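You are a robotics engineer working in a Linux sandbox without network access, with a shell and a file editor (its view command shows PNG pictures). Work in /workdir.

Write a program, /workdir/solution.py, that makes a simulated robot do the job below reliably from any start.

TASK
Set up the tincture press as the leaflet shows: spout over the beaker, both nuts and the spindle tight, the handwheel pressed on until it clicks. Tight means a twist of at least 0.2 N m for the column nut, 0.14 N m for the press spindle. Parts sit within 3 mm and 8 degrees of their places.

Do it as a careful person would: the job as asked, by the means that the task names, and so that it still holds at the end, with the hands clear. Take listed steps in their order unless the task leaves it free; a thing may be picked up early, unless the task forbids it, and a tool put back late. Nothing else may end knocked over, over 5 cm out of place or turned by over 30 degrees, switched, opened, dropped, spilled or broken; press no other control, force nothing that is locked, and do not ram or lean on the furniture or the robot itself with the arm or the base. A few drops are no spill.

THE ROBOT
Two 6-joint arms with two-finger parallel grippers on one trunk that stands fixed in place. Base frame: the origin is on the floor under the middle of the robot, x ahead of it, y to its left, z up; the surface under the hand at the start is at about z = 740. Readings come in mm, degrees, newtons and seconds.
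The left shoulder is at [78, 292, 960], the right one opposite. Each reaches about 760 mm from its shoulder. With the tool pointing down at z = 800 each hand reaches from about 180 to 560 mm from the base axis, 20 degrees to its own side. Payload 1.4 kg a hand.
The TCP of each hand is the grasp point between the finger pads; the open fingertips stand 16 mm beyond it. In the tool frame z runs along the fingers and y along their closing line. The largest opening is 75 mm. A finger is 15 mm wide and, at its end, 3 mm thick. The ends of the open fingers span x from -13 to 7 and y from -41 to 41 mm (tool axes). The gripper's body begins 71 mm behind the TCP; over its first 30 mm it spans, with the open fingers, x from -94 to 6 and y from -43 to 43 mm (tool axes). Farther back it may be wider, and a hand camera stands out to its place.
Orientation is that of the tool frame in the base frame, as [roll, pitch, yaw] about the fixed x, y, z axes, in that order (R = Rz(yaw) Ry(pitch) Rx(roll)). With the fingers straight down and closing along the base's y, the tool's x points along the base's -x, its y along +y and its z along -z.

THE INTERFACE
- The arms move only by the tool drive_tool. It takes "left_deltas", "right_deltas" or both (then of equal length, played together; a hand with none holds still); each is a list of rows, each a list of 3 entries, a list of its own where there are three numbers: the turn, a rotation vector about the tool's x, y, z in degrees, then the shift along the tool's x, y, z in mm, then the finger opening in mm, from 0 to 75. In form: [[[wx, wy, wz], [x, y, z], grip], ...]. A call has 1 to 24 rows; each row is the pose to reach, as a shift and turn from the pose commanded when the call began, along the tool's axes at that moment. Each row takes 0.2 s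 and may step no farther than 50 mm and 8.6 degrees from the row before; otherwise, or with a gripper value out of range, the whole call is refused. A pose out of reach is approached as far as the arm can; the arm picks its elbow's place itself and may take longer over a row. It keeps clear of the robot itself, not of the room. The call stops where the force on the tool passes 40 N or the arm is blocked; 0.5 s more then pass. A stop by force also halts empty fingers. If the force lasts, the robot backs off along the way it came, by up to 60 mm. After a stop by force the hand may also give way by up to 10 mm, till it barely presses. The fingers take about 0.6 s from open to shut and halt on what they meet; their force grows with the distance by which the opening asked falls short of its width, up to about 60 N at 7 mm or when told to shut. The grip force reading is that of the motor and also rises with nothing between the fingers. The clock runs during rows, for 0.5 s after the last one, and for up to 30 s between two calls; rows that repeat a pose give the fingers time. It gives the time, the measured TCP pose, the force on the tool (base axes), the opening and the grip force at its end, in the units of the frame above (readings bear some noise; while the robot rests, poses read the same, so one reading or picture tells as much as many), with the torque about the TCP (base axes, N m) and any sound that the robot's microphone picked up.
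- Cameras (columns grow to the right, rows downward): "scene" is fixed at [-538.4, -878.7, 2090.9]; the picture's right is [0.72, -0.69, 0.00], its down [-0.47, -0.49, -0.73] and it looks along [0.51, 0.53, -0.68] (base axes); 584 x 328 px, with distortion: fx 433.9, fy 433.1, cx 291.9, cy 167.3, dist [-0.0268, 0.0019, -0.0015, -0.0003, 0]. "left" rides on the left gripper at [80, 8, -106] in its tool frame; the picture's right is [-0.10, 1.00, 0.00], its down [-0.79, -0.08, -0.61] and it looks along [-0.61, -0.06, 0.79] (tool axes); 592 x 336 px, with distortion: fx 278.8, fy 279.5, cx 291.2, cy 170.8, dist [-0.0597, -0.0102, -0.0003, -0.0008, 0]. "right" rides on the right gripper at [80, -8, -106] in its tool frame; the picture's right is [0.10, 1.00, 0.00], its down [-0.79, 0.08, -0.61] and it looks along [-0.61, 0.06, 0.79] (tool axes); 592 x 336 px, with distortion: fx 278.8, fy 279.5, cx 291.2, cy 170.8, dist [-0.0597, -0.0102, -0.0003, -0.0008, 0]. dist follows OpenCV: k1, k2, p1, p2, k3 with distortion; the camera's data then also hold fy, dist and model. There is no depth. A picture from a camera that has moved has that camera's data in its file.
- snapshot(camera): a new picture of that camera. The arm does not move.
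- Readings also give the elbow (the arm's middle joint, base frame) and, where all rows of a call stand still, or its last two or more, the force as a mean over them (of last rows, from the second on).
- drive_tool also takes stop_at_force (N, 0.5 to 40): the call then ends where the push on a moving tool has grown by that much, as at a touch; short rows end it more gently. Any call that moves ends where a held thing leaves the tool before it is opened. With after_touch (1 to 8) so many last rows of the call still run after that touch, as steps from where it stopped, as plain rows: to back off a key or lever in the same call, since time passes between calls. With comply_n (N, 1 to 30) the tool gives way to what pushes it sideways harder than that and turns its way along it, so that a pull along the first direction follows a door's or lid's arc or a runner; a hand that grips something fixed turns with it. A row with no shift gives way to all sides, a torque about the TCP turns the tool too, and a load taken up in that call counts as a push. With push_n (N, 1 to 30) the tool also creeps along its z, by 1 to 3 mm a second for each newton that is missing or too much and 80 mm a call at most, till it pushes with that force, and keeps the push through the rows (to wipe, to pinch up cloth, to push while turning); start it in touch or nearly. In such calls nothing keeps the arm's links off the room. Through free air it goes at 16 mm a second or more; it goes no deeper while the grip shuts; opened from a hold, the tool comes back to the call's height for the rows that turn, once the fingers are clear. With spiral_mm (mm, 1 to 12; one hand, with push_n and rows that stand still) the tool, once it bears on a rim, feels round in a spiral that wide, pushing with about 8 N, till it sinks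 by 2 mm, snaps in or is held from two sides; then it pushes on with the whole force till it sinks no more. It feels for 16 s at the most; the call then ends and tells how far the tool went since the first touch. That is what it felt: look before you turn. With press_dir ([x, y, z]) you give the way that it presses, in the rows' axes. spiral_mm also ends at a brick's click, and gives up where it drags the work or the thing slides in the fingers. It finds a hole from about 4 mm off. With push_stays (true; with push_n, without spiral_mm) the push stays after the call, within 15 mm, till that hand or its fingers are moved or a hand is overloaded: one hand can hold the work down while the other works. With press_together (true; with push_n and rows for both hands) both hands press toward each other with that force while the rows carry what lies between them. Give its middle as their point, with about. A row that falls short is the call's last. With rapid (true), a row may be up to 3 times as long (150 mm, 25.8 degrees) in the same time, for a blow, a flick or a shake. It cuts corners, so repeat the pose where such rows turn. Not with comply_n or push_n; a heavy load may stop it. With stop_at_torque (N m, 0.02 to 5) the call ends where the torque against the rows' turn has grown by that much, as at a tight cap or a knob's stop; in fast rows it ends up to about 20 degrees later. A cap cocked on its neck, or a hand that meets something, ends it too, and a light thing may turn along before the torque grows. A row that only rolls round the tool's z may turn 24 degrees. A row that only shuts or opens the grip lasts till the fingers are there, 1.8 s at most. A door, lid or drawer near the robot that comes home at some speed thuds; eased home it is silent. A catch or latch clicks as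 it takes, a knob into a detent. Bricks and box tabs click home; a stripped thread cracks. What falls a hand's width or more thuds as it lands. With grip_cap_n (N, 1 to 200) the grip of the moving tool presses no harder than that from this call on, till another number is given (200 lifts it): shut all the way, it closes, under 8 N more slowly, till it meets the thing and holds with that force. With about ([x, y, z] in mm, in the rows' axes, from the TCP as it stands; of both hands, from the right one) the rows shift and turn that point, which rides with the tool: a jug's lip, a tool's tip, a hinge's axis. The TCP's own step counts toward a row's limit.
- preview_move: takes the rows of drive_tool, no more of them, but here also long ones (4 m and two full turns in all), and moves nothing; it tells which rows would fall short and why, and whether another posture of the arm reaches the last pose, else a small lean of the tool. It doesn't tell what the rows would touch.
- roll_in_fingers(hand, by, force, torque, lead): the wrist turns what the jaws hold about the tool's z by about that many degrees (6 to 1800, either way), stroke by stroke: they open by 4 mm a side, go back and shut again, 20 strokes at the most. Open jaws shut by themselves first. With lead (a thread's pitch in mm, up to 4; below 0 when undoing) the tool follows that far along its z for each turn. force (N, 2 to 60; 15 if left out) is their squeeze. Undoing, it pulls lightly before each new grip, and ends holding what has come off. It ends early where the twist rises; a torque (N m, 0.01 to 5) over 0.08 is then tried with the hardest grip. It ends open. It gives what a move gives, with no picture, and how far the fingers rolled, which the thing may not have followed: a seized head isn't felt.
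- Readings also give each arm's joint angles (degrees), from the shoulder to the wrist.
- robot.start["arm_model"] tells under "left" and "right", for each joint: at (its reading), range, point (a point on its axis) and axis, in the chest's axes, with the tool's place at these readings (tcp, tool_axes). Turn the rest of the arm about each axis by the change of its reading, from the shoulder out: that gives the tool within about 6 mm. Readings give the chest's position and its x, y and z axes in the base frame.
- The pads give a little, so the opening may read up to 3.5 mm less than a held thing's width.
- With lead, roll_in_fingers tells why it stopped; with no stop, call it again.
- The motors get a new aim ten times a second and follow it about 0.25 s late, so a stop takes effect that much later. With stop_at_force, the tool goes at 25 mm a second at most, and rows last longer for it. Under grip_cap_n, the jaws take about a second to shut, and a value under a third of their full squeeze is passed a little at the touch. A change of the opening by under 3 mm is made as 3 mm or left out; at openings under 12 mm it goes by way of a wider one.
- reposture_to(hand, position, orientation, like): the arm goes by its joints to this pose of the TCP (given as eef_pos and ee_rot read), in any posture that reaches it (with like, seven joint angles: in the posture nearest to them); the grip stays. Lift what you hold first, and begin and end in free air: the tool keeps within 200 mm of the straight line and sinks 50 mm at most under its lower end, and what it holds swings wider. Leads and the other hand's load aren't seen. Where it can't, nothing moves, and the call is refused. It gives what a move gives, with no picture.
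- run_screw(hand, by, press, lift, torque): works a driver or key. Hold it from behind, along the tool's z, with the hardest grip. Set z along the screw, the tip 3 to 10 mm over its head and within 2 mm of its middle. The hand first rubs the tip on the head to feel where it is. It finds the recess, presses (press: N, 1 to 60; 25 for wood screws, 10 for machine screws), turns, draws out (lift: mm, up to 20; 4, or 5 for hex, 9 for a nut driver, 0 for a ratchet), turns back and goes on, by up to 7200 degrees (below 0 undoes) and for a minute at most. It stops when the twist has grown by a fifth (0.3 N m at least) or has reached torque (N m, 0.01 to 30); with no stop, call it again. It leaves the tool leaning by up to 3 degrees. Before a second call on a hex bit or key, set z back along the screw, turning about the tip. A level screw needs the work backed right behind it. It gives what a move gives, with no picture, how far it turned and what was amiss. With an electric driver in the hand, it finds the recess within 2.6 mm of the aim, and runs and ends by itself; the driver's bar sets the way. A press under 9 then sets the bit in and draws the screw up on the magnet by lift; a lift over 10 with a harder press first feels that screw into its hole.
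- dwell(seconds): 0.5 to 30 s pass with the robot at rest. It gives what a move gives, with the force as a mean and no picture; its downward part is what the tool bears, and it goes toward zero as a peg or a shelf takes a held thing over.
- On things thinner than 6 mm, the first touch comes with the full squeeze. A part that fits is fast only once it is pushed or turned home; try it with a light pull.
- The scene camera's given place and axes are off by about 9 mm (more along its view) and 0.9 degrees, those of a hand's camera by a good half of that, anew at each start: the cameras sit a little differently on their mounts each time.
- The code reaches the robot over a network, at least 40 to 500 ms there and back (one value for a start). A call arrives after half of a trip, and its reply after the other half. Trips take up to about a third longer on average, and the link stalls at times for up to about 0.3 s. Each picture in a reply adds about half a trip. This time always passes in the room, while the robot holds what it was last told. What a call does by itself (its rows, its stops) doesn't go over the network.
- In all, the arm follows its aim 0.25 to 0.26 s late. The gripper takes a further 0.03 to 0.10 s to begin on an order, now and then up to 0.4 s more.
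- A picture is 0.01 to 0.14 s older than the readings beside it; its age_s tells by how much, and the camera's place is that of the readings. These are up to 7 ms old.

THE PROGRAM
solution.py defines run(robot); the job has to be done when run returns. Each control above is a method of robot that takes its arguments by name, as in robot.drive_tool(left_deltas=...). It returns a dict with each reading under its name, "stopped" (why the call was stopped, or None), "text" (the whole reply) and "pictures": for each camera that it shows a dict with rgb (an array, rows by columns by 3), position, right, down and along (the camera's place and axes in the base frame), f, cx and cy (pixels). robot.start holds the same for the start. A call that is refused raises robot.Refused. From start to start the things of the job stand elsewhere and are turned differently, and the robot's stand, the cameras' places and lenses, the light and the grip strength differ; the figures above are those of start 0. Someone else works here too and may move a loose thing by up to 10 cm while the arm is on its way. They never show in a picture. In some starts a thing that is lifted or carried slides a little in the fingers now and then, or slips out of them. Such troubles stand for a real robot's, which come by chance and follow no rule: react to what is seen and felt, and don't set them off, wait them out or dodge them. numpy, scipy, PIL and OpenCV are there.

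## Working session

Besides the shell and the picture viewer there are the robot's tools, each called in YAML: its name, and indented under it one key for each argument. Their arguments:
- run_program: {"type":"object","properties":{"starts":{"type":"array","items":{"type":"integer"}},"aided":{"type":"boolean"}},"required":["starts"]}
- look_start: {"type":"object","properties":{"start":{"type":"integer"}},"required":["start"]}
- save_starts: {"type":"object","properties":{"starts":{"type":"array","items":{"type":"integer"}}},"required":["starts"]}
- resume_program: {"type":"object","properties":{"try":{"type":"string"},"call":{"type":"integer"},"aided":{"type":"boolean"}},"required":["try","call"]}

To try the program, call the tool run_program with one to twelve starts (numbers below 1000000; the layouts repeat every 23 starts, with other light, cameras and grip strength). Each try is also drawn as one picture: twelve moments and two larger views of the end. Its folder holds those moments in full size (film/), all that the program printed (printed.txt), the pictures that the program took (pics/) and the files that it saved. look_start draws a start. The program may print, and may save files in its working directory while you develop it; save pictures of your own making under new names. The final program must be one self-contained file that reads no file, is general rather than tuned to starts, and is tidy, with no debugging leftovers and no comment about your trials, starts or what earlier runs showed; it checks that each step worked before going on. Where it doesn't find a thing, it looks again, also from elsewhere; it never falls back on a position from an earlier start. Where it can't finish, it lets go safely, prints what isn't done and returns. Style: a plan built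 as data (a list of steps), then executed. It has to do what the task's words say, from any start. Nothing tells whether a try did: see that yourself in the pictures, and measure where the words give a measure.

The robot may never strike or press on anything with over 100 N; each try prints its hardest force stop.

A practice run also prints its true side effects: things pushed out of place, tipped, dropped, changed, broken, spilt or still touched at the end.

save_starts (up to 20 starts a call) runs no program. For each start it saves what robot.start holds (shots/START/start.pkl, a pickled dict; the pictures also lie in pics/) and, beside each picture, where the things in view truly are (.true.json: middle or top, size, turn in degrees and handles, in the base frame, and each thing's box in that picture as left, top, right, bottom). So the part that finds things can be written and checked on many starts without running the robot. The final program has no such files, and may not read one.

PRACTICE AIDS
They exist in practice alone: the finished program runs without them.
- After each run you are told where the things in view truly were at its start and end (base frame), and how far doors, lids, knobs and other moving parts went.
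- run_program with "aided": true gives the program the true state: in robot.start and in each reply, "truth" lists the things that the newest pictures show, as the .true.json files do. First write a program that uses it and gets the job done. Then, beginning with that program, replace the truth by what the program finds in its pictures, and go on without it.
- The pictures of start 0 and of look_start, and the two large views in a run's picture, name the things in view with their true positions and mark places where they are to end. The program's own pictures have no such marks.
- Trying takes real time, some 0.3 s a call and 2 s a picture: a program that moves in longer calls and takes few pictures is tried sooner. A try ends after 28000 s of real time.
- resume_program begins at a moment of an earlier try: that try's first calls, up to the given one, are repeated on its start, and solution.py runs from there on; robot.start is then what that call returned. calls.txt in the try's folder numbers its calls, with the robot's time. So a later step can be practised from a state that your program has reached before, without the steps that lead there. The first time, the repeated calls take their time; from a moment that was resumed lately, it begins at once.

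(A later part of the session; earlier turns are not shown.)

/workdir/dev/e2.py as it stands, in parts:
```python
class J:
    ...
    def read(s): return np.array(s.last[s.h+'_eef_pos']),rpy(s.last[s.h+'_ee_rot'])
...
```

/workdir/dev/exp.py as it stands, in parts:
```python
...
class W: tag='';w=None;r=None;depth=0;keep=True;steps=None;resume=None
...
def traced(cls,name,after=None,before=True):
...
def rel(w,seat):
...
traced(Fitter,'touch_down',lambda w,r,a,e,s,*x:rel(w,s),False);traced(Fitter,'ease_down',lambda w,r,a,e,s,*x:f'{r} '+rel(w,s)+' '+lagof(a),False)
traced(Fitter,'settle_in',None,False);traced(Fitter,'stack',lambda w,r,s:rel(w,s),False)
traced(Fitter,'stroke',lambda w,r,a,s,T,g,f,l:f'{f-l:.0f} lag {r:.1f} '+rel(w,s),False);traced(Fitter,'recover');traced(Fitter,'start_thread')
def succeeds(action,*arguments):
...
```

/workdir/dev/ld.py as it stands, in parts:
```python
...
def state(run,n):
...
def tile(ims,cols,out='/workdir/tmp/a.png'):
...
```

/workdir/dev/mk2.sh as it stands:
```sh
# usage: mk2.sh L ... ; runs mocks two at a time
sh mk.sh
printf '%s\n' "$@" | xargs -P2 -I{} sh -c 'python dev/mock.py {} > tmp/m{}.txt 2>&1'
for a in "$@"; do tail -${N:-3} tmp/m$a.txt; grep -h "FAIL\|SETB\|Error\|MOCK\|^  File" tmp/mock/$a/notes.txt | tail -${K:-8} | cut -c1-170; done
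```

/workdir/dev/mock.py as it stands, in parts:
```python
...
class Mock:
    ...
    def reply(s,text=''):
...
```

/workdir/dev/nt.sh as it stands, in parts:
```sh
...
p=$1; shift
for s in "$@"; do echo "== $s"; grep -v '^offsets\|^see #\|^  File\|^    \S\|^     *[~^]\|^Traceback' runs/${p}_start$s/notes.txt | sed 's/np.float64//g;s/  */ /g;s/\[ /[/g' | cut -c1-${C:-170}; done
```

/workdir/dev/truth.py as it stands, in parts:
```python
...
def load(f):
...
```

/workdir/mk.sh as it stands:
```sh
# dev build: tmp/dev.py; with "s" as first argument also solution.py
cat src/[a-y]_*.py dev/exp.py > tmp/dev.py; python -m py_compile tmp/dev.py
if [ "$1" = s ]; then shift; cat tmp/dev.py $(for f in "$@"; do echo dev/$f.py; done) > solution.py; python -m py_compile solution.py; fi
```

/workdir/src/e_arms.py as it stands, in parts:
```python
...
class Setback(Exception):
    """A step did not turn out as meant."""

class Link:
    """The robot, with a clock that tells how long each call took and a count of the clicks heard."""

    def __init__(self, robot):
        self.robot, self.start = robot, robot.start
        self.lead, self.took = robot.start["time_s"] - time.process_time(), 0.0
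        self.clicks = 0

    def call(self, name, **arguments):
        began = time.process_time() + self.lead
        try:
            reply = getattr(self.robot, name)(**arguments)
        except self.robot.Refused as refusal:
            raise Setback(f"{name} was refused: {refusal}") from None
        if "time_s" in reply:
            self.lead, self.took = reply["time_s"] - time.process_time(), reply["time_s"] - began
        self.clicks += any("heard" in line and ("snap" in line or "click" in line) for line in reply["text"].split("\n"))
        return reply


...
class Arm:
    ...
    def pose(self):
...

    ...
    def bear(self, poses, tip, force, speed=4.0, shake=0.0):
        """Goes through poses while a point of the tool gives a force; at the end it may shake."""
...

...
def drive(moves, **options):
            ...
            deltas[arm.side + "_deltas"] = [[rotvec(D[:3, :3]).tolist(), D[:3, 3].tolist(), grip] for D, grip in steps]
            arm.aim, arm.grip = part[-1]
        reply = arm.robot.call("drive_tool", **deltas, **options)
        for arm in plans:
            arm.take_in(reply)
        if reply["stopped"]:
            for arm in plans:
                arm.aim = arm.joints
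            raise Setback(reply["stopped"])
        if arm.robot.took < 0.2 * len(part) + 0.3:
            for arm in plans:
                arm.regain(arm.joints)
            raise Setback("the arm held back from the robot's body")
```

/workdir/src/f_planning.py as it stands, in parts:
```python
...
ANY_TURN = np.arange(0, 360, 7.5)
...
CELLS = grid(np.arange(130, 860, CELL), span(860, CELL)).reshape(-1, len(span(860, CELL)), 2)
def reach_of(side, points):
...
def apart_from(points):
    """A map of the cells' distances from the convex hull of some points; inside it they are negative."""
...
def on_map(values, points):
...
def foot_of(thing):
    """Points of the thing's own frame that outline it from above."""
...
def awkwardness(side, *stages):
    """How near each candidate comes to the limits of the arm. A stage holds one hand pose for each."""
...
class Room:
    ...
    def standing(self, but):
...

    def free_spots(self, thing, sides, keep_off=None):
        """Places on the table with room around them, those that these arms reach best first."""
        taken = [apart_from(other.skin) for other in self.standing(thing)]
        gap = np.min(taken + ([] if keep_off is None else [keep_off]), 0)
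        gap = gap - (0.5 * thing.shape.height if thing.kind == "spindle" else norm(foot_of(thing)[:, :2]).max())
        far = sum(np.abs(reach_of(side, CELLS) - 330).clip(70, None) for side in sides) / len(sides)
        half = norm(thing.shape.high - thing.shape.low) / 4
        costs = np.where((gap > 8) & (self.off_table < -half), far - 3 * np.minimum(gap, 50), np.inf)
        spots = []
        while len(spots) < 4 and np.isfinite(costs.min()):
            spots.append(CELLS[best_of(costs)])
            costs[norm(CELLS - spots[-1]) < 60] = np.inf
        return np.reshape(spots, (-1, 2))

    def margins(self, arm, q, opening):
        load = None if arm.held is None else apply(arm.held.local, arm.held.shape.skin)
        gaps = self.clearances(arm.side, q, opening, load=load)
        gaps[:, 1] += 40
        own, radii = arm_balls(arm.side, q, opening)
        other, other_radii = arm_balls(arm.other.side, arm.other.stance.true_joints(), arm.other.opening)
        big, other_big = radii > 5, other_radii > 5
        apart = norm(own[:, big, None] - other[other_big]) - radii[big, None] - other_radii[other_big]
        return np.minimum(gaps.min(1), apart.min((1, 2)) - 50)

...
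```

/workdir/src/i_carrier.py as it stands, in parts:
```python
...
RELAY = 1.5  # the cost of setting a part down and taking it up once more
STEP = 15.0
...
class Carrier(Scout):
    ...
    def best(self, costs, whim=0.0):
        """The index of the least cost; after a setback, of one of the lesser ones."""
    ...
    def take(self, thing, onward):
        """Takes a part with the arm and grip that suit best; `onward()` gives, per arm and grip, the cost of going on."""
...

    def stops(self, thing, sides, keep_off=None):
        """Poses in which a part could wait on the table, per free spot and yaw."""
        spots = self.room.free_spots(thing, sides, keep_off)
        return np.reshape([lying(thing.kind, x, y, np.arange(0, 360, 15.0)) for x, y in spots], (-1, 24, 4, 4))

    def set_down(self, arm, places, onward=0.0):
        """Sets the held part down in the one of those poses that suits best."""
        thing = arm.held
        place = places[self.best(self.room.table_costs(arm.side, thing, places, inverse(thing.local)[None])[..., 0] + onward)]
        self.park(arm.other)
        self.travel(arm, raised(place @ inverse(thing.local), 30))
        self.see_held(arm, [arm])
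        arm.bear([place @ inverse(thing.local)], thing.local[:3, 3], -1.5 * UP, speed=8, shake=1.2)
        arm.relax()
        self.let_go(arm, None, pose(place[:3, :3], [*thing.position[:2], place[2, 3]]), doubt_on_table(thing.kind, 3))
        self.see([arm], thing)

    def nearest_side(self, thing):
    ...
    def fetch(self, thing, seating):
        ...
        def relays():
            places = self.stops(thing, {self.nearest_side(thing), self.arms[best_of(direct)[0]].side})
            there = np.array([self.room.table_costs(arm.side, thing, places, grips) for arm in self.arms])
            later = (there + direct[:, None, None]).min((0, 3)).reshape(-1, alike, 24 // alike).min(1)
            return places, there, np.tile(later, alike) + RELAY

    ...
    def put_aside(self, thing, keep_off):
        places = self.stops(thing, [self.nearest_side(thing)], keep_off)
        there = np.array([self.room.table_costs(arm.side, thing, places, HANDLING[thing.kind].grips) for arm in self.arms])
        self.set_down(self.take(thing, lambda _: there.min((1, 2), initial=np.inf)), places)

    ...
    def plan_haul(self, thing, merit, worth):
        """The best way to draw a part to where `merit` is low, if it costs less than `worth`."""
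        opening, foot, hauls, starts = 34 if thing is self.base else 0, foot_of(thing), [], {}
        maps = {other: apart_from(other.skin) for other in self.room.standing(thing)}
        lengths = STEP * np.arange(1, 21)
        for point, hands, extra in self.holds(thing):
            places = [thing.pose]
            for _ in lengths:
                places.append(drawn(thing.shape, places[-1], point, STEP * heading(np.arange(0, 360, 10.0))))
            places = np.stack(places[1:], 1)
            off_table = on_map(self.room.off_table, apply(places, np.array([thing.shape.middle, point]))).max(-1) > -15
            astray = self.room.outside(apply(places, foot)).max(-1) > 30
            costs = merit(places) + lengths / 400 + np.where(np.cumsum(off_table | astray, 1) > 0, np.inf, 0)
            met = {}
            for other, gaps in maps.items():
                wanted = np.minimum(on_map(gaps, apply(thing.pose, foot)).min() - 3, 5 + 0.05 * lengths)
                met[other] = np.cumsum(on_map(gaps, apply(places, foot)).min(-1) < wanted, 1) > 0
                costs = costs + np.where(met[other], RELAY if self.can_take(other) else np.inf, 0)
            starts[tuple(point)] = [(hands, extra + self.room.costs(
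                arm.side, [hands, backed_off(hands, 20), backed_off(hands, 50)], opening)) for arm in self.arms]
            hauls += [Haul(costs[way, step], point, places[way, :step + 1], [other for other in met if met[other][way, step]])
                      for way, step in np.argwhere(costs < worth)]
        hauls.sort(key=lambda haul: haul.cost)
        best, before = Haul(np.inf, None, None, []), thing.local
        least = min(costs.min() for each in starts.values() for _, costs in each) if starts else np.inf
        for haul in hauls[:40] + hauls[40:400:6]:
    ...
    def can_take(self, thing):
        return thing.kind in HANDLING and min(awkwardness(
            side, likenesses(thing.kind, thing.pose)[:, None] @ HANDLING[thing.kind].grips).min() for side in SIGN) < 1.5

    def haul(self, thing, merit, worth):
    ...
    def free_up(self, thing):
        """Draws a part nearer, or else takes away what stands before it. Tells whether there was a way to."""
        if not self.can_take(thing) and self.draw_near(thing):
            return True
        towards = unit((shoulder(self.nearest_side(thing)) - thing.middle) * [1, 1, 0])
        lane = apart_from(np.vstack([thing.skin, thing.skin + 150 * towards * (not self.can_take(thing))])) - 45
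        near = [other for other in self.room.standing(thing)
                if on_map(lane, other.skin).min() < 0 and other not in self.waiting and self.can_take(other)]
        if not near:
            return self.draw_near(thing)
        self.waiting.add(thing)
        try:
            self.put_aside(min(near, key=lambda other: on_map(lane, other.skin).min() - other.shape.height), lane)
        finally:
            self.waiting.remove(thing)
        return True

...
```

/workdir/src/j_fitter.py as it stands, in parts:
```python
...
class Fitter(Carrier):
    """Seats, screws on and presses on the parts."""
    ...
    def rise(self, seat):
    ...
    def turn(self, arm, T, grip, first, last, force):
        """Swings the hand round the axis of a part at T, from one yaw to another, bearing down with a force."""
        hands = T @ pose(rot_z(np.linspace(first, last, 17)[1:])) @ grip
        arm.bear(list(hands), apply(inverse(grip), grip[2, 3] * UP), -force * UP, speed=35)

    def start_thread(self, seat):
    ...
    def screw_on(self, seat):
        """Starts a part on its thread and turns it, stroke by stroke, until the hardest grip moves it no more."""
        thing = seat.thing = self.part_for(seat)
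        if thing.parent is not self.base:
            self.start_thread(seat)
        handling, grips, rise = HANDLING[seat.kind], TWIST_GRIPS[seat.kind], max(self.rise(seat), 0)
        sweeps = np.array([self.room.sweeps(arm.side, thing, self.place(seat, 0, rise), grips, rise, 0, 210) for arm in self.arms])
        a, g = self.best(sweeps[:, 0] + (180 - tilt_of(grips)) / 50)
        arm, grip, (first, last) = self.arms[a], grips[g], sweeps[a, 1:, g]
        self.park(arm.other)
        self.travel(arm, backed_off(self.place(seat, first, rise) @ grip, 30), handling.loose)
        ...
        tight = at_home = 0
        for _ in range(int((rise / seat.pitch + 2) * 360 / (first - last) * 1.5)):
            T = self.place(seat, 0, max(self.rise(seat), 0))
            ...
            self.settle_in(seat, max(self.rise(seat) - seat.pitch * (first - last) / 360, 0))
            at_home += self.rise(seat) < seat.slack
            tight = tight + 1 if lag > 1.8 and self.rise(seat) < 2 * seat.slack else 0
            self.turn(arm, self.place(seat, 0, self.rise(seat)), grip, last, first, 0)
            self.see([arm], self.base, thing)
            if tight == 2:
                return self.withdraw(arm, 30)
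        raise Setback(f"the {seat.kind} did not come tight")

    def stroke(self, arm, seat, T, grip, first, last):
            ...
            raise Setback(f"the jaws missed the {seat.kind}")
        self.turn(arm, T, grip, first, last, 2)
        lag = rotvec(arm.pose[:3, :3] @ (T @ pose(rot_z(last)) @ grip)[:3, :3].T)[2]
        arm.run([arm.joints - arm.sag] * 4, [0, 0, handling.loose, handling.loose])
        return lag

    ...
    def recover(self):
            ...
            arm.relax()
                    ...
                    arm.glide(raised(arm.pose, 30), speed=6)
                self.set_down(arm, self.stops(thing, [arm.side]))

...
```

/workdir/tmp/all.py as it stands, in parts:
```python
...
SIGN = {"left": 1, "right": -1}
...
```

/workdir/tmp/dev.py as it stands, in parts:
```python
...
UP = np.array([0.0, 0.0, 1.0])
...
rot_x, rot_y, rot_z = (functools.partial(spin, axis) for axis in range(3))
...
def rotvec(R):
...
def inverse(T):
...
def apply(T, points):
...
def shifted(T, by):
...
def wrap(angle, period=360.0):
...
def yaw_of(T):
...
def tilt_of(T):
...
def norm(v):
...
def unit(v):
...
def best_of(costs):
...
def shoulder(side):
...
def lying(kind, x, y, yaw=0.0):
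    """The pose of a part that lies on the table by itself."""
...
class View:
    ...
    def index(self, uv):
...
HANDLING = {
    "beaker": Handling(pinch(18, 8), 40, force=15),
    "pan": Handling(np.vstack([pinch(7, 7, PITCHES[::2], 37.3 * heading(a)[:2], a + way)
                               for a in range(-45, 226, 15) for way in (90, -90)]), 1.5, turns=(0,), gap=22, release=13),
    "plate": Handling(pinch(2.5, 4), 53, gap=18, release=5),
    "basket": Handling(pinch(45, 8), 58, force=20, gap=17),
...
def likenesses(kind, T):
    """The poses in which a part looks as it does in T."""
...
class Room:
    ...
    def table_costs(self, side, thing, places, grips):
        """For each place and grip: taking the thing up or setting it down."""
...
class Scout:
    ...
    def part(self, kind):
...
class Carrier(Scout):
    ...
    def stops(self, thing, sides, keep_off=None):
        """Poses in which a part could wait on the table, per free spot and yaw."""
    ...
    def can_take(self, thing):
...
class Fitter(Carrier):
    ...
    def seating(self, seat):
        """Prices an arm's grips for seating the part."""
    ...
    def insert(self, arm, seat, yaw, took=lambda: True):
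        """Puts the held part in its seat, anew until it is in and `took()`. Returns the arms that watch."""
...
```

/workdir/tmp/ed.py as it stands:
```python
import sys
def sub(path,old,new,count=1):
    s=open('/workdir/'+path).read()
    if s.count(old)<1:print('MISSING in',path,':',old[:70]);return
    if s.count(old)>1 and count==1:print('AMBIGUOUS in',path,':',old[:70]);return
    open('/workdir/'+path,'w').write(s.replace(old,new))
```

View /workdir/tmp/a.png

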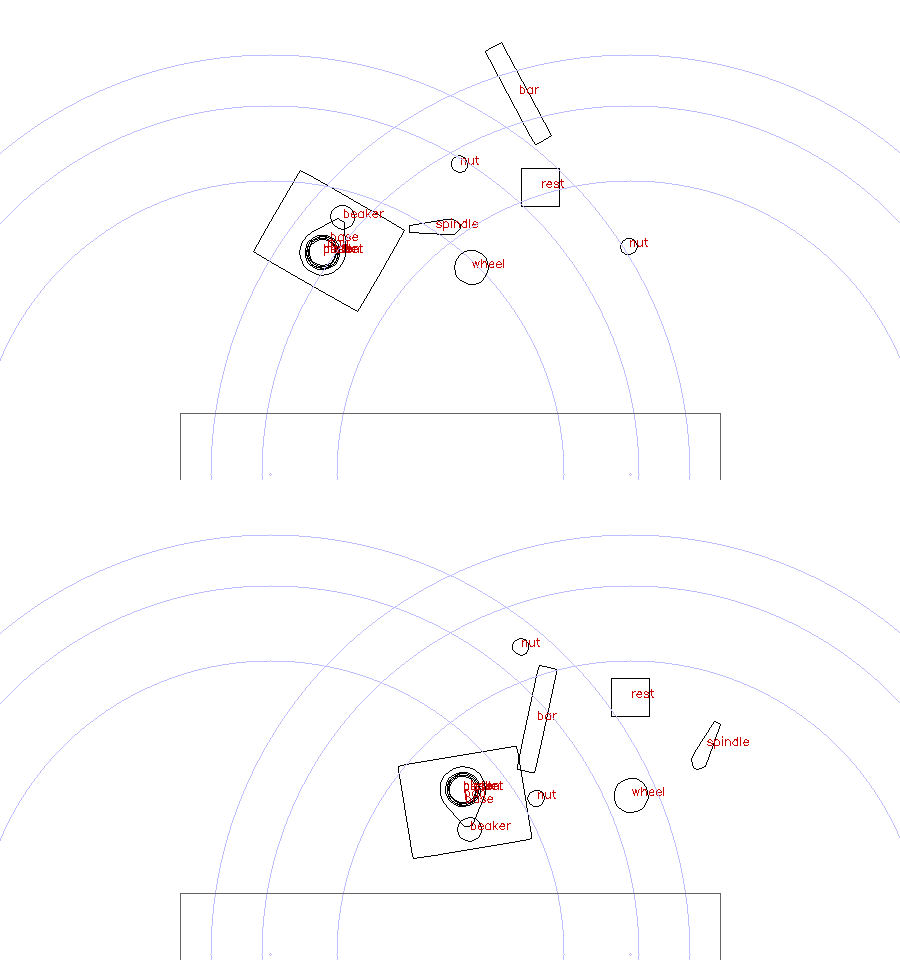

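```bash
cd /workdir && cat > tmp/t1.py <<'EOF'
import sys;sys.path.insert(0,'dev')
from ld import *
for L,n in (14,'step10'),(5,238):
    w=state(f'tmp/mock/{L}',n);t=w.part('bar');s=w.seats['bar'];s.thing=t;g=HANDLING['bar'].grips
    for a in w.arms:
        print(a.side,'seat',w.seating(s)(a.side,g).round(1));print('  table',w.room.table_costs(a.side,t,likenesses('bar',t.pose),g).min(0).round(1))
    print(w.stops(t,{'right'})[:,0,:2,3])
w=state('tmp/mock/7','step04');t=w.part('plate');print([(o.kind,w.can_take(o)) for o in w.things])
EOF
python tmp/t1.py; grep -v " see \|search\|confirm" tmp/mock/5/notes.txt | cut -c1-170 | grep -A14 "STEP 10"
```

```text
left seat [inf inf inf inf inf inf 1.7 1.  0.8 0.8 0.8 0.8 0.8 0.9 0.9 1.  1.1]
  table [inf inf inf inf inf inf inf inf inf inf inf inf inf inf inf inf inf]
right seat [inf inf inf inf inf 1.8 1.1 0.8 0.7 0.7 0.7 0.7 0.7 0.8 0.9 1.  1.2]
  table [inf inf 0.7 0.6 1.4 inf inf inf inf inf inf inf inf inf inf inf inf]
[[526.  28.]
 [514.  88.]
 [370. 228.]
 [586.  36.]]
left seat [0.9 0.9 1.  1.2 1.5 1.6 1.3 1.2 1.1 1.  1.  1.  1.1 1.2 1.3 1.4 1.7]
  table [inf inf inf inf inf inf inf inf inf inf inf inf inf inf inf inf inf]
right seat [ inf  inf  inf  inf  inf  inf  inf  inf  inf  inf  inf  inf  inf  inf 10.9 10.6 10.6]
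  table [inf inf inf inf inf inf inf inf inf inf inf 0.7 0.8 1.4 inf inf inf]
[[718. -72.]
 [658. 120.]
 [722. -12.]
 [702.  76.]]
[('block', np.True_), ('plate', np.True_), ('herb', np.True_), ('wheel', np.True_), ('piston', np.True_), ('base', False), ('rest', False), ('pan', np.True_), ('bar', np.True_), ('basket', np.True_), ('nut', np.True_), ('nut', np.True_), ('spindle', np.True_), ('beaker', np.True_)]
 217  369 STEP 10 lay the crossbar on the columns
 217  369  take bar .
 217  369   free_up bar
 217  369    draw_near bar
 217  369     > plan_haul haul c6.2 R pt[72.   0.  17.8] pitch30 to[ 696. -105.] way[]
 220  380     drag R bar [72.   0.  17.8] [ 626. -149.  774.]p30 [ 628.8 -132.   757.8]
 227  392     > drag bar s0.80 e[0 0 0] z11 t0/0 at[ 696. -103.  751.] yaw-160
 227  392   free_up bar
 227  392    draw_near bar
 227  392     > plan_haul haul c6.2 R pt[72.   0.  17.8] pitch30 to[630. -79.] way[]
 229  397     drag R bar [72.   0.  17.8] [ 623. -129.  774.]p30 [559.  -69.1 757.8]
 238  413     > drag bar s0.80 e[0 0 0] z11 t0/0 at[622. -73. 751.] yaw170
 238  413 SETBACK the arms cannot get there ['stack', 'fetch', 'take', 'best']
 238  413 recover
 240  416  take bar .
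```

```bash
cd /workdir && python - <<'EOF'
import sys;sys.path.insert(0,'/workdir/tmp')
from ed import sub
s=open('src/f_planning.py').read()
a=s.index('    def free_spots(');b=s.index('    def margins(')
s=s[:a]+'''    def stops(self, thing, keep_off=()):
        """Poses in which a part could wait on the table, per spot and yaw, and what the crowding there costs."""
        gaps = np.min([*keep_off, *(apart_from(other.skin) for other in self.standing(thing))], 0)
        spots = CELLS[::5, ::5][((gaps > 15) & (self.off_table < -15))[::5, ::5]]
        places = shifted(lying(thing.kind, 0, 0, ANY_TURN[::2]), np.c_[spots, np.zeros(len(spots))][:, None])
        feet = apply(places, foot_of(thing)[::2])
        gap = on_map(gaps, feet).min(-1)
        crowding = np.where((gap > 8) & (on_map(self.off_table, feet).max(-1) < 10), np.exp(-gap.clip(0) / 20), np.inf)
        left, right = (np.abs(reach_of(side, spots) - 330).clip(70) for side in SIGN)
        costs, chosen = np.minimum(crowding, 1.5).mean(1) * 200, []
        for far in (np.maximum(left, right), left, right) * 3:
            if np.isfinite(costs.min(initial=np.inf)):
                chosen.append((costs + far).argmin())
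                costs[norm(spots - spots[chosen[-1]]) < 50] = np.inf
        return places[chosen], crowding[chosen]

'''+s[b:]
open('src/f_planning.py','w').write(s)
s=open('src/i_carrier.py').read()
a=s.index('    def stops(');b=s.index('    def set_down(')
s=s[:a]+s[b:]
open('src/i_carrier.py','w').write(s)
sub('src/i_carrier.py','''    def set_down(self, arm, places, onward=0.0):
        """Sets the held part down in the one of those poses that suits best."""''','''    def set_down(self, arm, places, extra):
        """Sets the held part down in the one of those poses that suits best, given an extra cost for each."""''')
sub('src/i_carrier.py','[..., 0] + onward)]','[..., 0] + extra)]')
sub('src/i_carrier.py','''            places = self.stops(thing, {self.nearest_side(thing), self.arms[best_of(direct)[0]].side})
''','''            places, crowding = self.room.stops(thing)
''')
sub('src/i_carrier.py','np.tile(later, alike) + RELAY','np.tile(later, alike) + crowding + RELAY')
sub('src/i_carrier.py','''        places = self.stops(thing, [self.nearest_side(thing)], keep_off)
''','''        places, crowding = self.room.stops(thing, [keep_off])
''')
sub('src/i_carrier.py','''self.set_down(self.take(thing, lambda _: there.min((1, 2), initial=np.inf)), places)''','''arm = self.take(thing, lambda _: (there + crowding[..., None]).min((1, 2), initial=np.inf))
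        self.set_down(arm, places, crowding + np.min([reach_of(side, places[..., 3]) for side in SIGN], 0) / 400)''')
sub('src/j_fitter.py','self.set_down(arm, self.stops(thing, [arm.side]))','self.set_down(arm, *self.room.stops(thing))')
sub('src/i_carrier.py','''        return thing.kind in HANDLING and min(awkwardness(
            side, likenesses(thing.kind, thing.pose)[:, None] @ HANDLING[thing.kind].grips).min() for side in SIGN) < 1.5
''','''        """Whether a part is within easy reach and not itself waiting for room."""
        if thing.kind not in HANDLING or thing in self.waiting:
            return False
        hands = likenesses(thing.kind, thing.pose)[:, None] @ HANDLING[thing.kind].grips
        return any((awkwardness(side, hands)[tilt_of(hands) > 124] < 1.5).any() for side in SIGN)
''')
sub('src/i_carrier.py','''        towards = unit((shoulder(self.nearest_side(thing)) - thing.middle) * [1, 1, 0])
        lane = apart_from(np.vstack([thing.skin, thing.skin + 150 * towards * (not self.can_take(thing))])) - 45
        near = [other for other in self.room.standing(thing)
                if on_map(lane, other.skin).min() < 0 and other not in self.waiting and self.can_take(other)]
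''','''        back = (shoulder(self.nearest_side(thing)) - thing.middle) * [1, 1, 0]
        lane = apart_from(np.vstack([thing.skin, thing.skin + unit(back) * np.clip(norm(back) - 450, 0, 170)])) - 45
        near = [other for other in self.room.standing(thing) if on_map(lane, other.skin).min() < 0 and self.can_take(other)]
''')
sub('src/i_carrier.py','''        lengths = STEP * np.arange(1, 21)
''','''        movable = [other for other in maps if self.can_take(other)]
        lengths = STEP * np.arange(1, 21)
''')
sub('src/i_carrier.py','RELAY if self.can_take(other) else np.inf','RELAY if other in movable else np.inf')
EOF
time N=1 K=4 sh dev/mk2.sh 7 5 14 16 17 18 19 20 21 22
```

```text
L7 t 1619 calls 739 pics 238 cpu 104 not home: [] 
L5 t 1491 calls 723 pics 243 cpu 56 not home: [] 
  44   68  MOCK load hits beaker place_base
 250  435   MOCK load hits rest bar
 252  441    MOCK DROPPED bar 252 8
L14 t 1430 calls 684 pics 228 cpu 63 not home: [] 
 217  378  MOCK load hits bar place_base
L16 t 1581 calls 754 pics 249 cpu 97 not home: [] 
 138  284   MOCK touch base basket -1.5
 247  472    MOCK DROPPED bar 247 13
L17 t 1439 calls 700 pics 241 cpu 51 not home: [] 
L18 t 1518 calls 726 pics 242 cpu 63 not home: [] 
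  43   68  MOCK load hits pan place_base
L19 t 1609 calls 777 pics 251 cpu 58 not home: [] 
 539 1078 MOCK touch bar nut -1.7
L20 t 1512 calls 725 pics 240 cpu 54 not home: [] 
  42   68  MOCK load hits piston place_base
L21 t 1364 calls 654 pics 223 cpu 44 not home: [] 
L22 t 1580 calls 746 pics 244 cpu 101 not home: [] 
real	6m30.766s
user	11m25.947s
sys	0m4.083s
```

```bash
cd /workdir && for s in 0 23 6 13; do echo == $s; grep -h "wind\|stroke\|drive_tool\|regrip" runs/017_start$s/notes.txt | sed 's/  */ /g' | cut -c1-150 | awk '/stroke/{l[++n]=$0;next}{if(n){for(i=(n>3?n-2:1);i<=n;i++)print l[i];n=0};print}' | head -36; done | head -95
```

```text
== 0
 regrip pitch 20 172.5 307.5
 #216 stroke 19 total 2700 lag 0.5 Tz 0.19 [-0.1 1.1 -0.6 0.5 0.5 -1.3] zh -0.8 rel [0.2 0.3 0.1] [1.3 0.9] s0.91 (203.0, -41.0, 0)
 #221 stroke 20 total 2835 lag 0.4 Tz 0.13 [-0.1 1.2 -0.6 0.5 0.3 -1.1] zh -0.2 rel [ 0.5 -0.1 -0. ] [ 0.3 -1. ] s0.95 (203.0, -41.0, 0)
 #227 stroke 21 total 2970 lag 0.4 Tz 0.12 [-0.1 1.2 -0.7 0.6 0.7 -1. ] zh -0.9 rel [ 0.3 -0.2 0. ] [ 0.1 -0.2] s0.80 (203.0, -41.0, 0)
 # 230 wind 0.3 turned [-0.1 0.1 -0.2] Tz -0.23 [-0.09, -0.08, 0.2]
 # 231 wind 0.3 turned [ 0. 0. -0.1] Tz -0.28 [-0.12, -0.14, 0.19]
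 # 233 wind 0.45 turned [-0. 0.1 -0.5] Tz -0.38 [-0.23, -0.03, 0.29]
 # 234 wind 0.45 turned [ 0. 0. -0.4] Tz -0.35 [-0.23, -0.06, 0.29]
 regrip pitch 30 217.5 352.5
 #391 stroke 19 total 2700 lag 0.6 Tz 0.11 [-0.2 1.3 -0.5 1. -1.2 -1. ] zh -0.9 rel [-0.1 0.6 -0.3] [0.6 0.4] s0.87 (203.0, 155.0, 0)
 #397 stroke 20 total 2835 lag 0.6 Tz 0.14 [-0.2 1.3 -0.7 1.3 -0.8 -1. ] zh -1.1 rel [-0. 0.7 -1.1] [0.3 1.3] s0.91 (203.0, 155.0, 0)
 #402 stroke 21 total 2970 lag 0.3 Tz 0.17 [-0.2 1.2 -0.5 1. -1.3 -1.1] zh -1.1 rel [ 0.1 0.5 -0.5] [-0.7 -0.3] s0.88 (203.0, 155.0, 0)
 # 406 wind 0.3 turned [-0.1 0. -0.3] Tz -0.15 [-0.02, -0.06, 0.12]
 # 407 wind 0.3 turned [ 0.1 0. -0.1] Tz -0.29 [-0.05, 0.01, 0.11]
 # 409 wind 0.45 turned [ 0. 0.1 -0.7] Tz -0.29 [-0.06, -0.07, 0.15]
 # 410 wind 0.45 turned [ 0.1 0.2 -0.4] Tz -0.43 [-0.03, -0.15, 0.22]
 # 412 wind 0.6 turned [ 0.1 0.3 -0.6] Tz -0.84 [-0.03, -0.23, 0.27]
 # 413 wind 0.6 turned [ 0.1 0.3 -0.6] Tz -0.48 [-0.13, -0.28, 0.25]
 # 415 wind 0.8 turned [ 0.1 0.4 -1.2] Tz -0.81 [-0.14, -0.37, 0.24]
 # 416 wind 0.8 turned [ 0.2 0.4 -1. ] Tz -0.63 [-0.08, -0.38, 0.35]
 # 418 wind 1.1 turned [ 0.4 0.8 -2.3] Tz -0.79 [-0.2, -0.42, 0.29]
 # 419 wind 1.1 turned [ 0.4 0.8 -2.5] Tz -0.34 [-0.18, -0.47, 0.34]
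 regrip pitch 90 -75.0 37.5
 #658 stroke 29 total 3345 lag 0.5 Tz 0.18 [ 1.1 2.1 -1. 3.4 1.8 0.4] zh 0.8 rel [ 1.2 0.9 -3.5] [ 0.8 -0.8] s0.56 (206.0, -65.0, 0)
 #664 stroke 30 total 3458 lag 0.5 Tz 0.19 [ 1.1 2. -0.6 1.2 1.8 -0.8] zh -1.9 rel [ 0.8 1.3 -4.2] [ 1.8 -1.2] s0.49 (206.0, -65.0, 0)
 #670 stroke 31 total 3570 lag 0.9 Tz 0.24 [ 1.1 2. -1.7 1.5 2.1 -0.6] zh -9.4 rel [ 1.4 0.8 -3.7] [ 0.8 -1.4] s0.57 (206.0, -65.0, 0)
 # 674 wind 0.25 turned [-0.1 0. -0.3] Tz -0.57 [0.08, -0.14, 0.0]
 # 675 wind 0.25 turned [-0. -0. -0.1] Tz 0.4 [0.14, -0.08, -0.01]
 # 677 wind 0.4 turned [0. 0. 0.] Tz -0.09 [0.1, -0.15, -0.07]
 # 678 wind 0.4 turned [-0. -0. -0.] Tz -0.69 [0.12, -0.08, -0.03]
 # 716 drive_tool heard: snap
 # 719 drive_tool stops so far: 1 | stopped in row 12 (left hand): the arm was blocked; the commanded pose is now the measured one
 # 720 drive_tool stops so far: 1
== 23
 regrip pitch 20 180.0 315.0
 #200 stroke 16 total 2295 lag 0.4 Tz 0.1 [-0.3 1.2 -0.9 0.4 0.4 -1.3] zh -3.2 rel [ 0.5 0.3 -1.3] [0.4 0.1] s0.90 (203.0, -42.0, 0)
 #206 stroke 17 total 2430 lag 0.5 Tz 0.13 [-0.3 1.5 -1.1 0.6 0.5 -1.4] zh -2.0 rel [ 0.2 0.4 -1.1] [0.7 0.9] s0.93 (203.0, -42.0, 0)
 #212 stroke 18 total 2565 lag 0.5 Tz 0.1 [-0.2 1.4 -1.3 0.8 0.6 -1.4] zh -3.2 rel [ 0.1 0.5 -1. ] [1.1 0.8] s0.94 (203.0, -45.0, 0)
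 # 215 drive_tool stopped in row 19 (left hand): the held thing left the tool; the commanded pose is now the measured one
 regrip pitch 30 210.0 345.0
 #346 stroke 14 total 2025 lag 0.1 Tz 0.08 [-0.6 1.3 -1. 1. 0.3 -1.2] zh -1.2 rel [-0.2 -0.1 0.5] [-0.2 0.9] s0.89 (203.0, 45.0, 0)
 #352 stroke 15 total 2160 lag 0.3 Tz 0.08 [-0.5 1.3 -1. 1.1 0.4 -1.3] zh -1.2 rel [-0.3 0. -0.1] [0.4 1.4] s0.90 (203.0, -91.0, 0)
 #358 stroke 16 total 2295 lag 0.4 Tz 0.06 [-0.3 1.2 -0.5 0.4 -0.7 -1.2] zh -1.4 rel [-0.3 -0.1 -0.3] [-0.3 0.9] s0.90 (203.0, -99.0, 0)
 # 361 drive_tool stopped in row 12 (left hand): the held thing left the tool; the commanded pose is now the measured one
 regrip pitch 90 -75.0 37.5
 #605 stroke 29 total 3345 lag 0.2 Tz 0.24 [0.9 0.4 1.4 1.7 1.9 0.5] zh -4.3 rel [ 0. 0. -2.2] [ 0. -0.] s0.39 (206.0, -137.0, 0)
 #611 stroke 30 total 3458 lag -0.0 Tz 0.11 [1.3 0.8 0.8 3.3 2. 1.4] zh -0.6 rel [-0. 0. -2.2] [ 0. -0.] s0.28 (206.0, -139.0, 0)
 #617 stroke 31 total 3570 lag -0.1 Tz 0.12 [ 1.4 1.2 -0. 2.6 2.3 0.4] zh -2.9 rel [-0.6 -0.2 -1.1] [-0.7 0. ] s0.46 (206.0, -141.0, 0)
 # 621 wind 0.25 turned [-0.1 0. -0.2] Tz -2.67 [0.0, -0.1, 0.01]
 # 622 wind 0.25 turned [-0.3 0.3 0. ] Tz -3.32 [0.05, -0.11, -0.17]
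 # 624 wind 0.4 turned [-0.5 0.2 -0.5] Tz -5.6 [0.12, -0.26, -0.27]
 # 625 wind 0.4 turned [-0.3 0.2 0.1] Tz -10.0 [0.12, -0.29, -0.29]
 # 676 drive_tool heard: thud
== 6
== 13
 regrip pitch 10 105.0 240.0
 #219 stroke 19 total 2700 lag 1.3 Tz 0.25 [-0.1 0.8 -0.1 0.9 -0.8 1.7] zh 0.1 rel [-0.1 -0.1 -0.2] [ 1.3 -0.7] s0.88 (203.0, 58.0, 0)
 #224 stroke 20 total 2835 lag 1.3 Tz 0.21 [-0.1 0.7 -0. 0.8 -1. 1.6] zh 0.2 rel [-0.2 0. -0.2] [ 1.6 -0.5] s0.89 (203.0, 58.0, 0)
 #229 stroke 21 total 2970 lag 1.5 Tz 0.27 [-0.1 0.7 -0.1 0.9 -1. 1.8] zh 0.1 rel [-0.1 -0.3 -0.3] [-0.4 -0.4] s0.78 (203.0, 57.0, 0)
 # 232 wind 0.3 turned [-0.1 0. -1.3] Tz -0.1 [0.02, 0.13, 0.09]
 # 233 wind 0.3 turned [-0. 0.1 -1.2] Tz -0.12 [0.02, 0.05, 0.11]
 # 235 wind 0.45 turned [-0.2 0.1 -1.8] Tz -0.18 [-0.02, -0.07, 0.15]
 # 236 wind 0.45 turned [-0.1 0.1 -1.3] Tz -0.26 [-0.08, -0.05, 0.21]
 regrip pitch 30 120.0 255.0
 #283 stroke 0 total 135 lag -0.3 Tz 0.09 [0.2 1.9 0.1 1.4 0.1 0.7] zh 7.0 rel [0. 0. 7.6] [-0. 0.] s0.31 (207.0, 55.0, 43)
 # 341 drive_tool heard: thud
 regrip pitch 30 127.5 262.5
```

```bash
cd /workdir && sed -n '/#402 stroke/,/DONE/p' runs/017_start0/notes.txt | grep -v "^see" | sed 's/  */ /g' | cut -c1-110 | grep -v wind; ls runs/017_start0 | grep -v "^o[0-9]\|^s[0-9]"; cat runs/017_start0/printed.txt | head; python - <<'EOF'
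import pickle,glob
for n in 402,405,408,411,414,417,420:
    import os
    f=f'/workdir/runs/017_start0/s{n:03d}.pkl'
    if os.path.exists(f):
        d=pickle.load(open(f,'rb'));print(n,[(t['name'][:8],t['centre'],t['yaw']) for t in d['truth'] if t['name'] in('press base','column nut')])
print([t for t in d['truth'] if t['name']=='column nut'])
EOF
```

```text
 #402 stroke 21 total 2970 lag 0.3 Tz 0.17 [-0.2 1.2 -0.5 1. -1.3 -1.1] zh -1.1 rel [ 0.1 0.5 -0.5] [-0.7 -0.3
 (203.0, 155.0, 0)
 (203.0, 154.0, 0)
 (203.0, 153.0, 0)
 (203.0, 151.0, 0)
 (203.0, 150.0, 0)
DONE nut 988.0
calls.txt
drives.pkl
film
film.png
notes.txt
pics
printed.txt
solution.py
EXC
402 [('press ba', [456.0, 246.0, 842.0], 74.0), ('column n', [414.0, 184.0, 943.0], -41.0), ('column n', [455.0, 322.0, 943.0], 155.0)]
408 [('press ba', [456.0, 246.0, 842.0], 74.0), ('column n', [414.0, 184.0, 943.0], -41.0), ('column n', [455.0, 322.0, 943.0], 155.0)]
411 [('press ba', [456.0, 246.0, 842.0], 74.0), ('column n', [414.0, 184.0, 943.0], -41.0), ('column n', [455.0, 322.0, 943.0], 154.0)]
414 [('press ba', [456.0, 246.0, 842.0], 74.0), ('column n', [414.0, 184.0, 943.0], -41.0), ('column n', [455.0, 322.0, 943.0], 153.0)]
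417 [('press ba', [456.0, 246.0, 842.0], 74.0), ('column n', [414.0, 184.0, 943.0], -41.0), ('column n', [455.0, 322.0, 943.0], 151.0)]
420 [('press ba', [456.0, 246.0, 842.0], 74.0), ('column n', [414.0, 184.0, 943.0], -41.0), ('column n', [455.0, 322.0, 943.0], 150.0)]
[{'name': 'column nut', 'centre': [414.0, 184.0, 943.0], 'size': [28.0, 28.0, 14.0], 'yaw': -41.0, 'tilt': 0, 'foot_top_z': [936.0, 950.0]}, {'name': 'column nut', 'centre': [455.0, 322.0, 943.0], 'size': [28.0, 28.0, 14.0], 'yaw': 150.0, 'tilt': 0, 'foot_top_z': [936.0, 950.0]}]
```

```bash
cd /workdir && python - <<'EOF'
import sys;sys.path.insert(0,'/workdir/tmp')
from ed import sub
sub('src/j_fitter.py','''        """Swings the hand round the axis of a part at T, from one yaw to another, bearing down with a force."""
        hands = T @ pose(rot_z(np.linspace(first, last, 17)[1:])) @ grip
        arm.bear(list(hands), apply(inverse(grip), grip[2, 3] * UP), -force * UP, speed=35)
''','''        """Swings the hand round a part at T to the last of two yaws, bearing down. Tells how far it stays behind."""
        def yaw():
            middle = (first + last) / 2
            return middle + wrap(yaw_of(inverse(T) @ arm.pose @ inverse(grip)) - middle)

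        hands = T @ pose(rot_z(np.linspace(yaw(), last, 17)[1:])) @ grip
        with contextlib.suppress(Stop):
            arm.bear(list(hands), apply(inverse(grip), grip[2, 3] * UP), -force * UP, speed=35)
        return abs(yaw() - last)
''')
sub('src/j_fitter.py','''        self.turn(arm, T, grip, first, last, 2)
        lag = rotvec(arm.pose[:3, :3] @ (T @ pose(rot_z(last)) @ grip)[:3, :3].T)[2]
''','''        lag = self.turn(arm, T, grip, first, last, 2)
''')
sub('src/j_fitter.py','''            at_home += self.rise(seat) < seat.slack
            tight = tight + 1 if lag > 1.8 and self.rise(seat) < 2 * seat.slack else 0
''','''            at_home += (first - last) * (self.rise(seat) < seat.slack / 2)
            tight = tight + 1 if lag > 1.8 and self.rise(seat) < 2 * seat.slack else 0
''')
sub('src/j_fitter.py','''            if tight == 2:
''','''            if tight == 2 or at_home > 360 * (1 + seat.slack / seat.pitch):
''')
sub('src/j_fitter.py','for _ in range(int((rise / seat.pitch + 2) * 360 / (first - last) * 1.5)):','for _ in range(int((rise / seat.pitch + 3) * 360 / (first - last) * 1.5)):')
sub('src/e_arms.py','''class Link:''','''class Stop(Setback):
    """The robot ended a move early."""


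class Link:''')
sub('src/e_arms.py','raise Setback(reply["stopped"])','raise Stop(reply["stopped"])')
sub('dev/exp.py',"lag {r:.1f} '+rel(w,s)","lag {r:.1f} T{W.tq} '+rel(w,s)")
sub('dev/exp.py',"traced(Fitter,'settle_in',None,False);","""_turn=Fitter.turn
def turn(self,arm,*a):
    r=_turn(self,arm,*a);W.tq=W.r.rep[arm.side+'_torque'];return r
Fitter.turn=turn
""")
EOF
N=1 sh dev/mk2.sh 0 21; sh mk.sh s
```

```text
L0 t 1499 calls 705 pics 224 cpu 56 not home: [] 
L21 t 1359 calls 654 pics 223 cpu 39 not home: [] 
```

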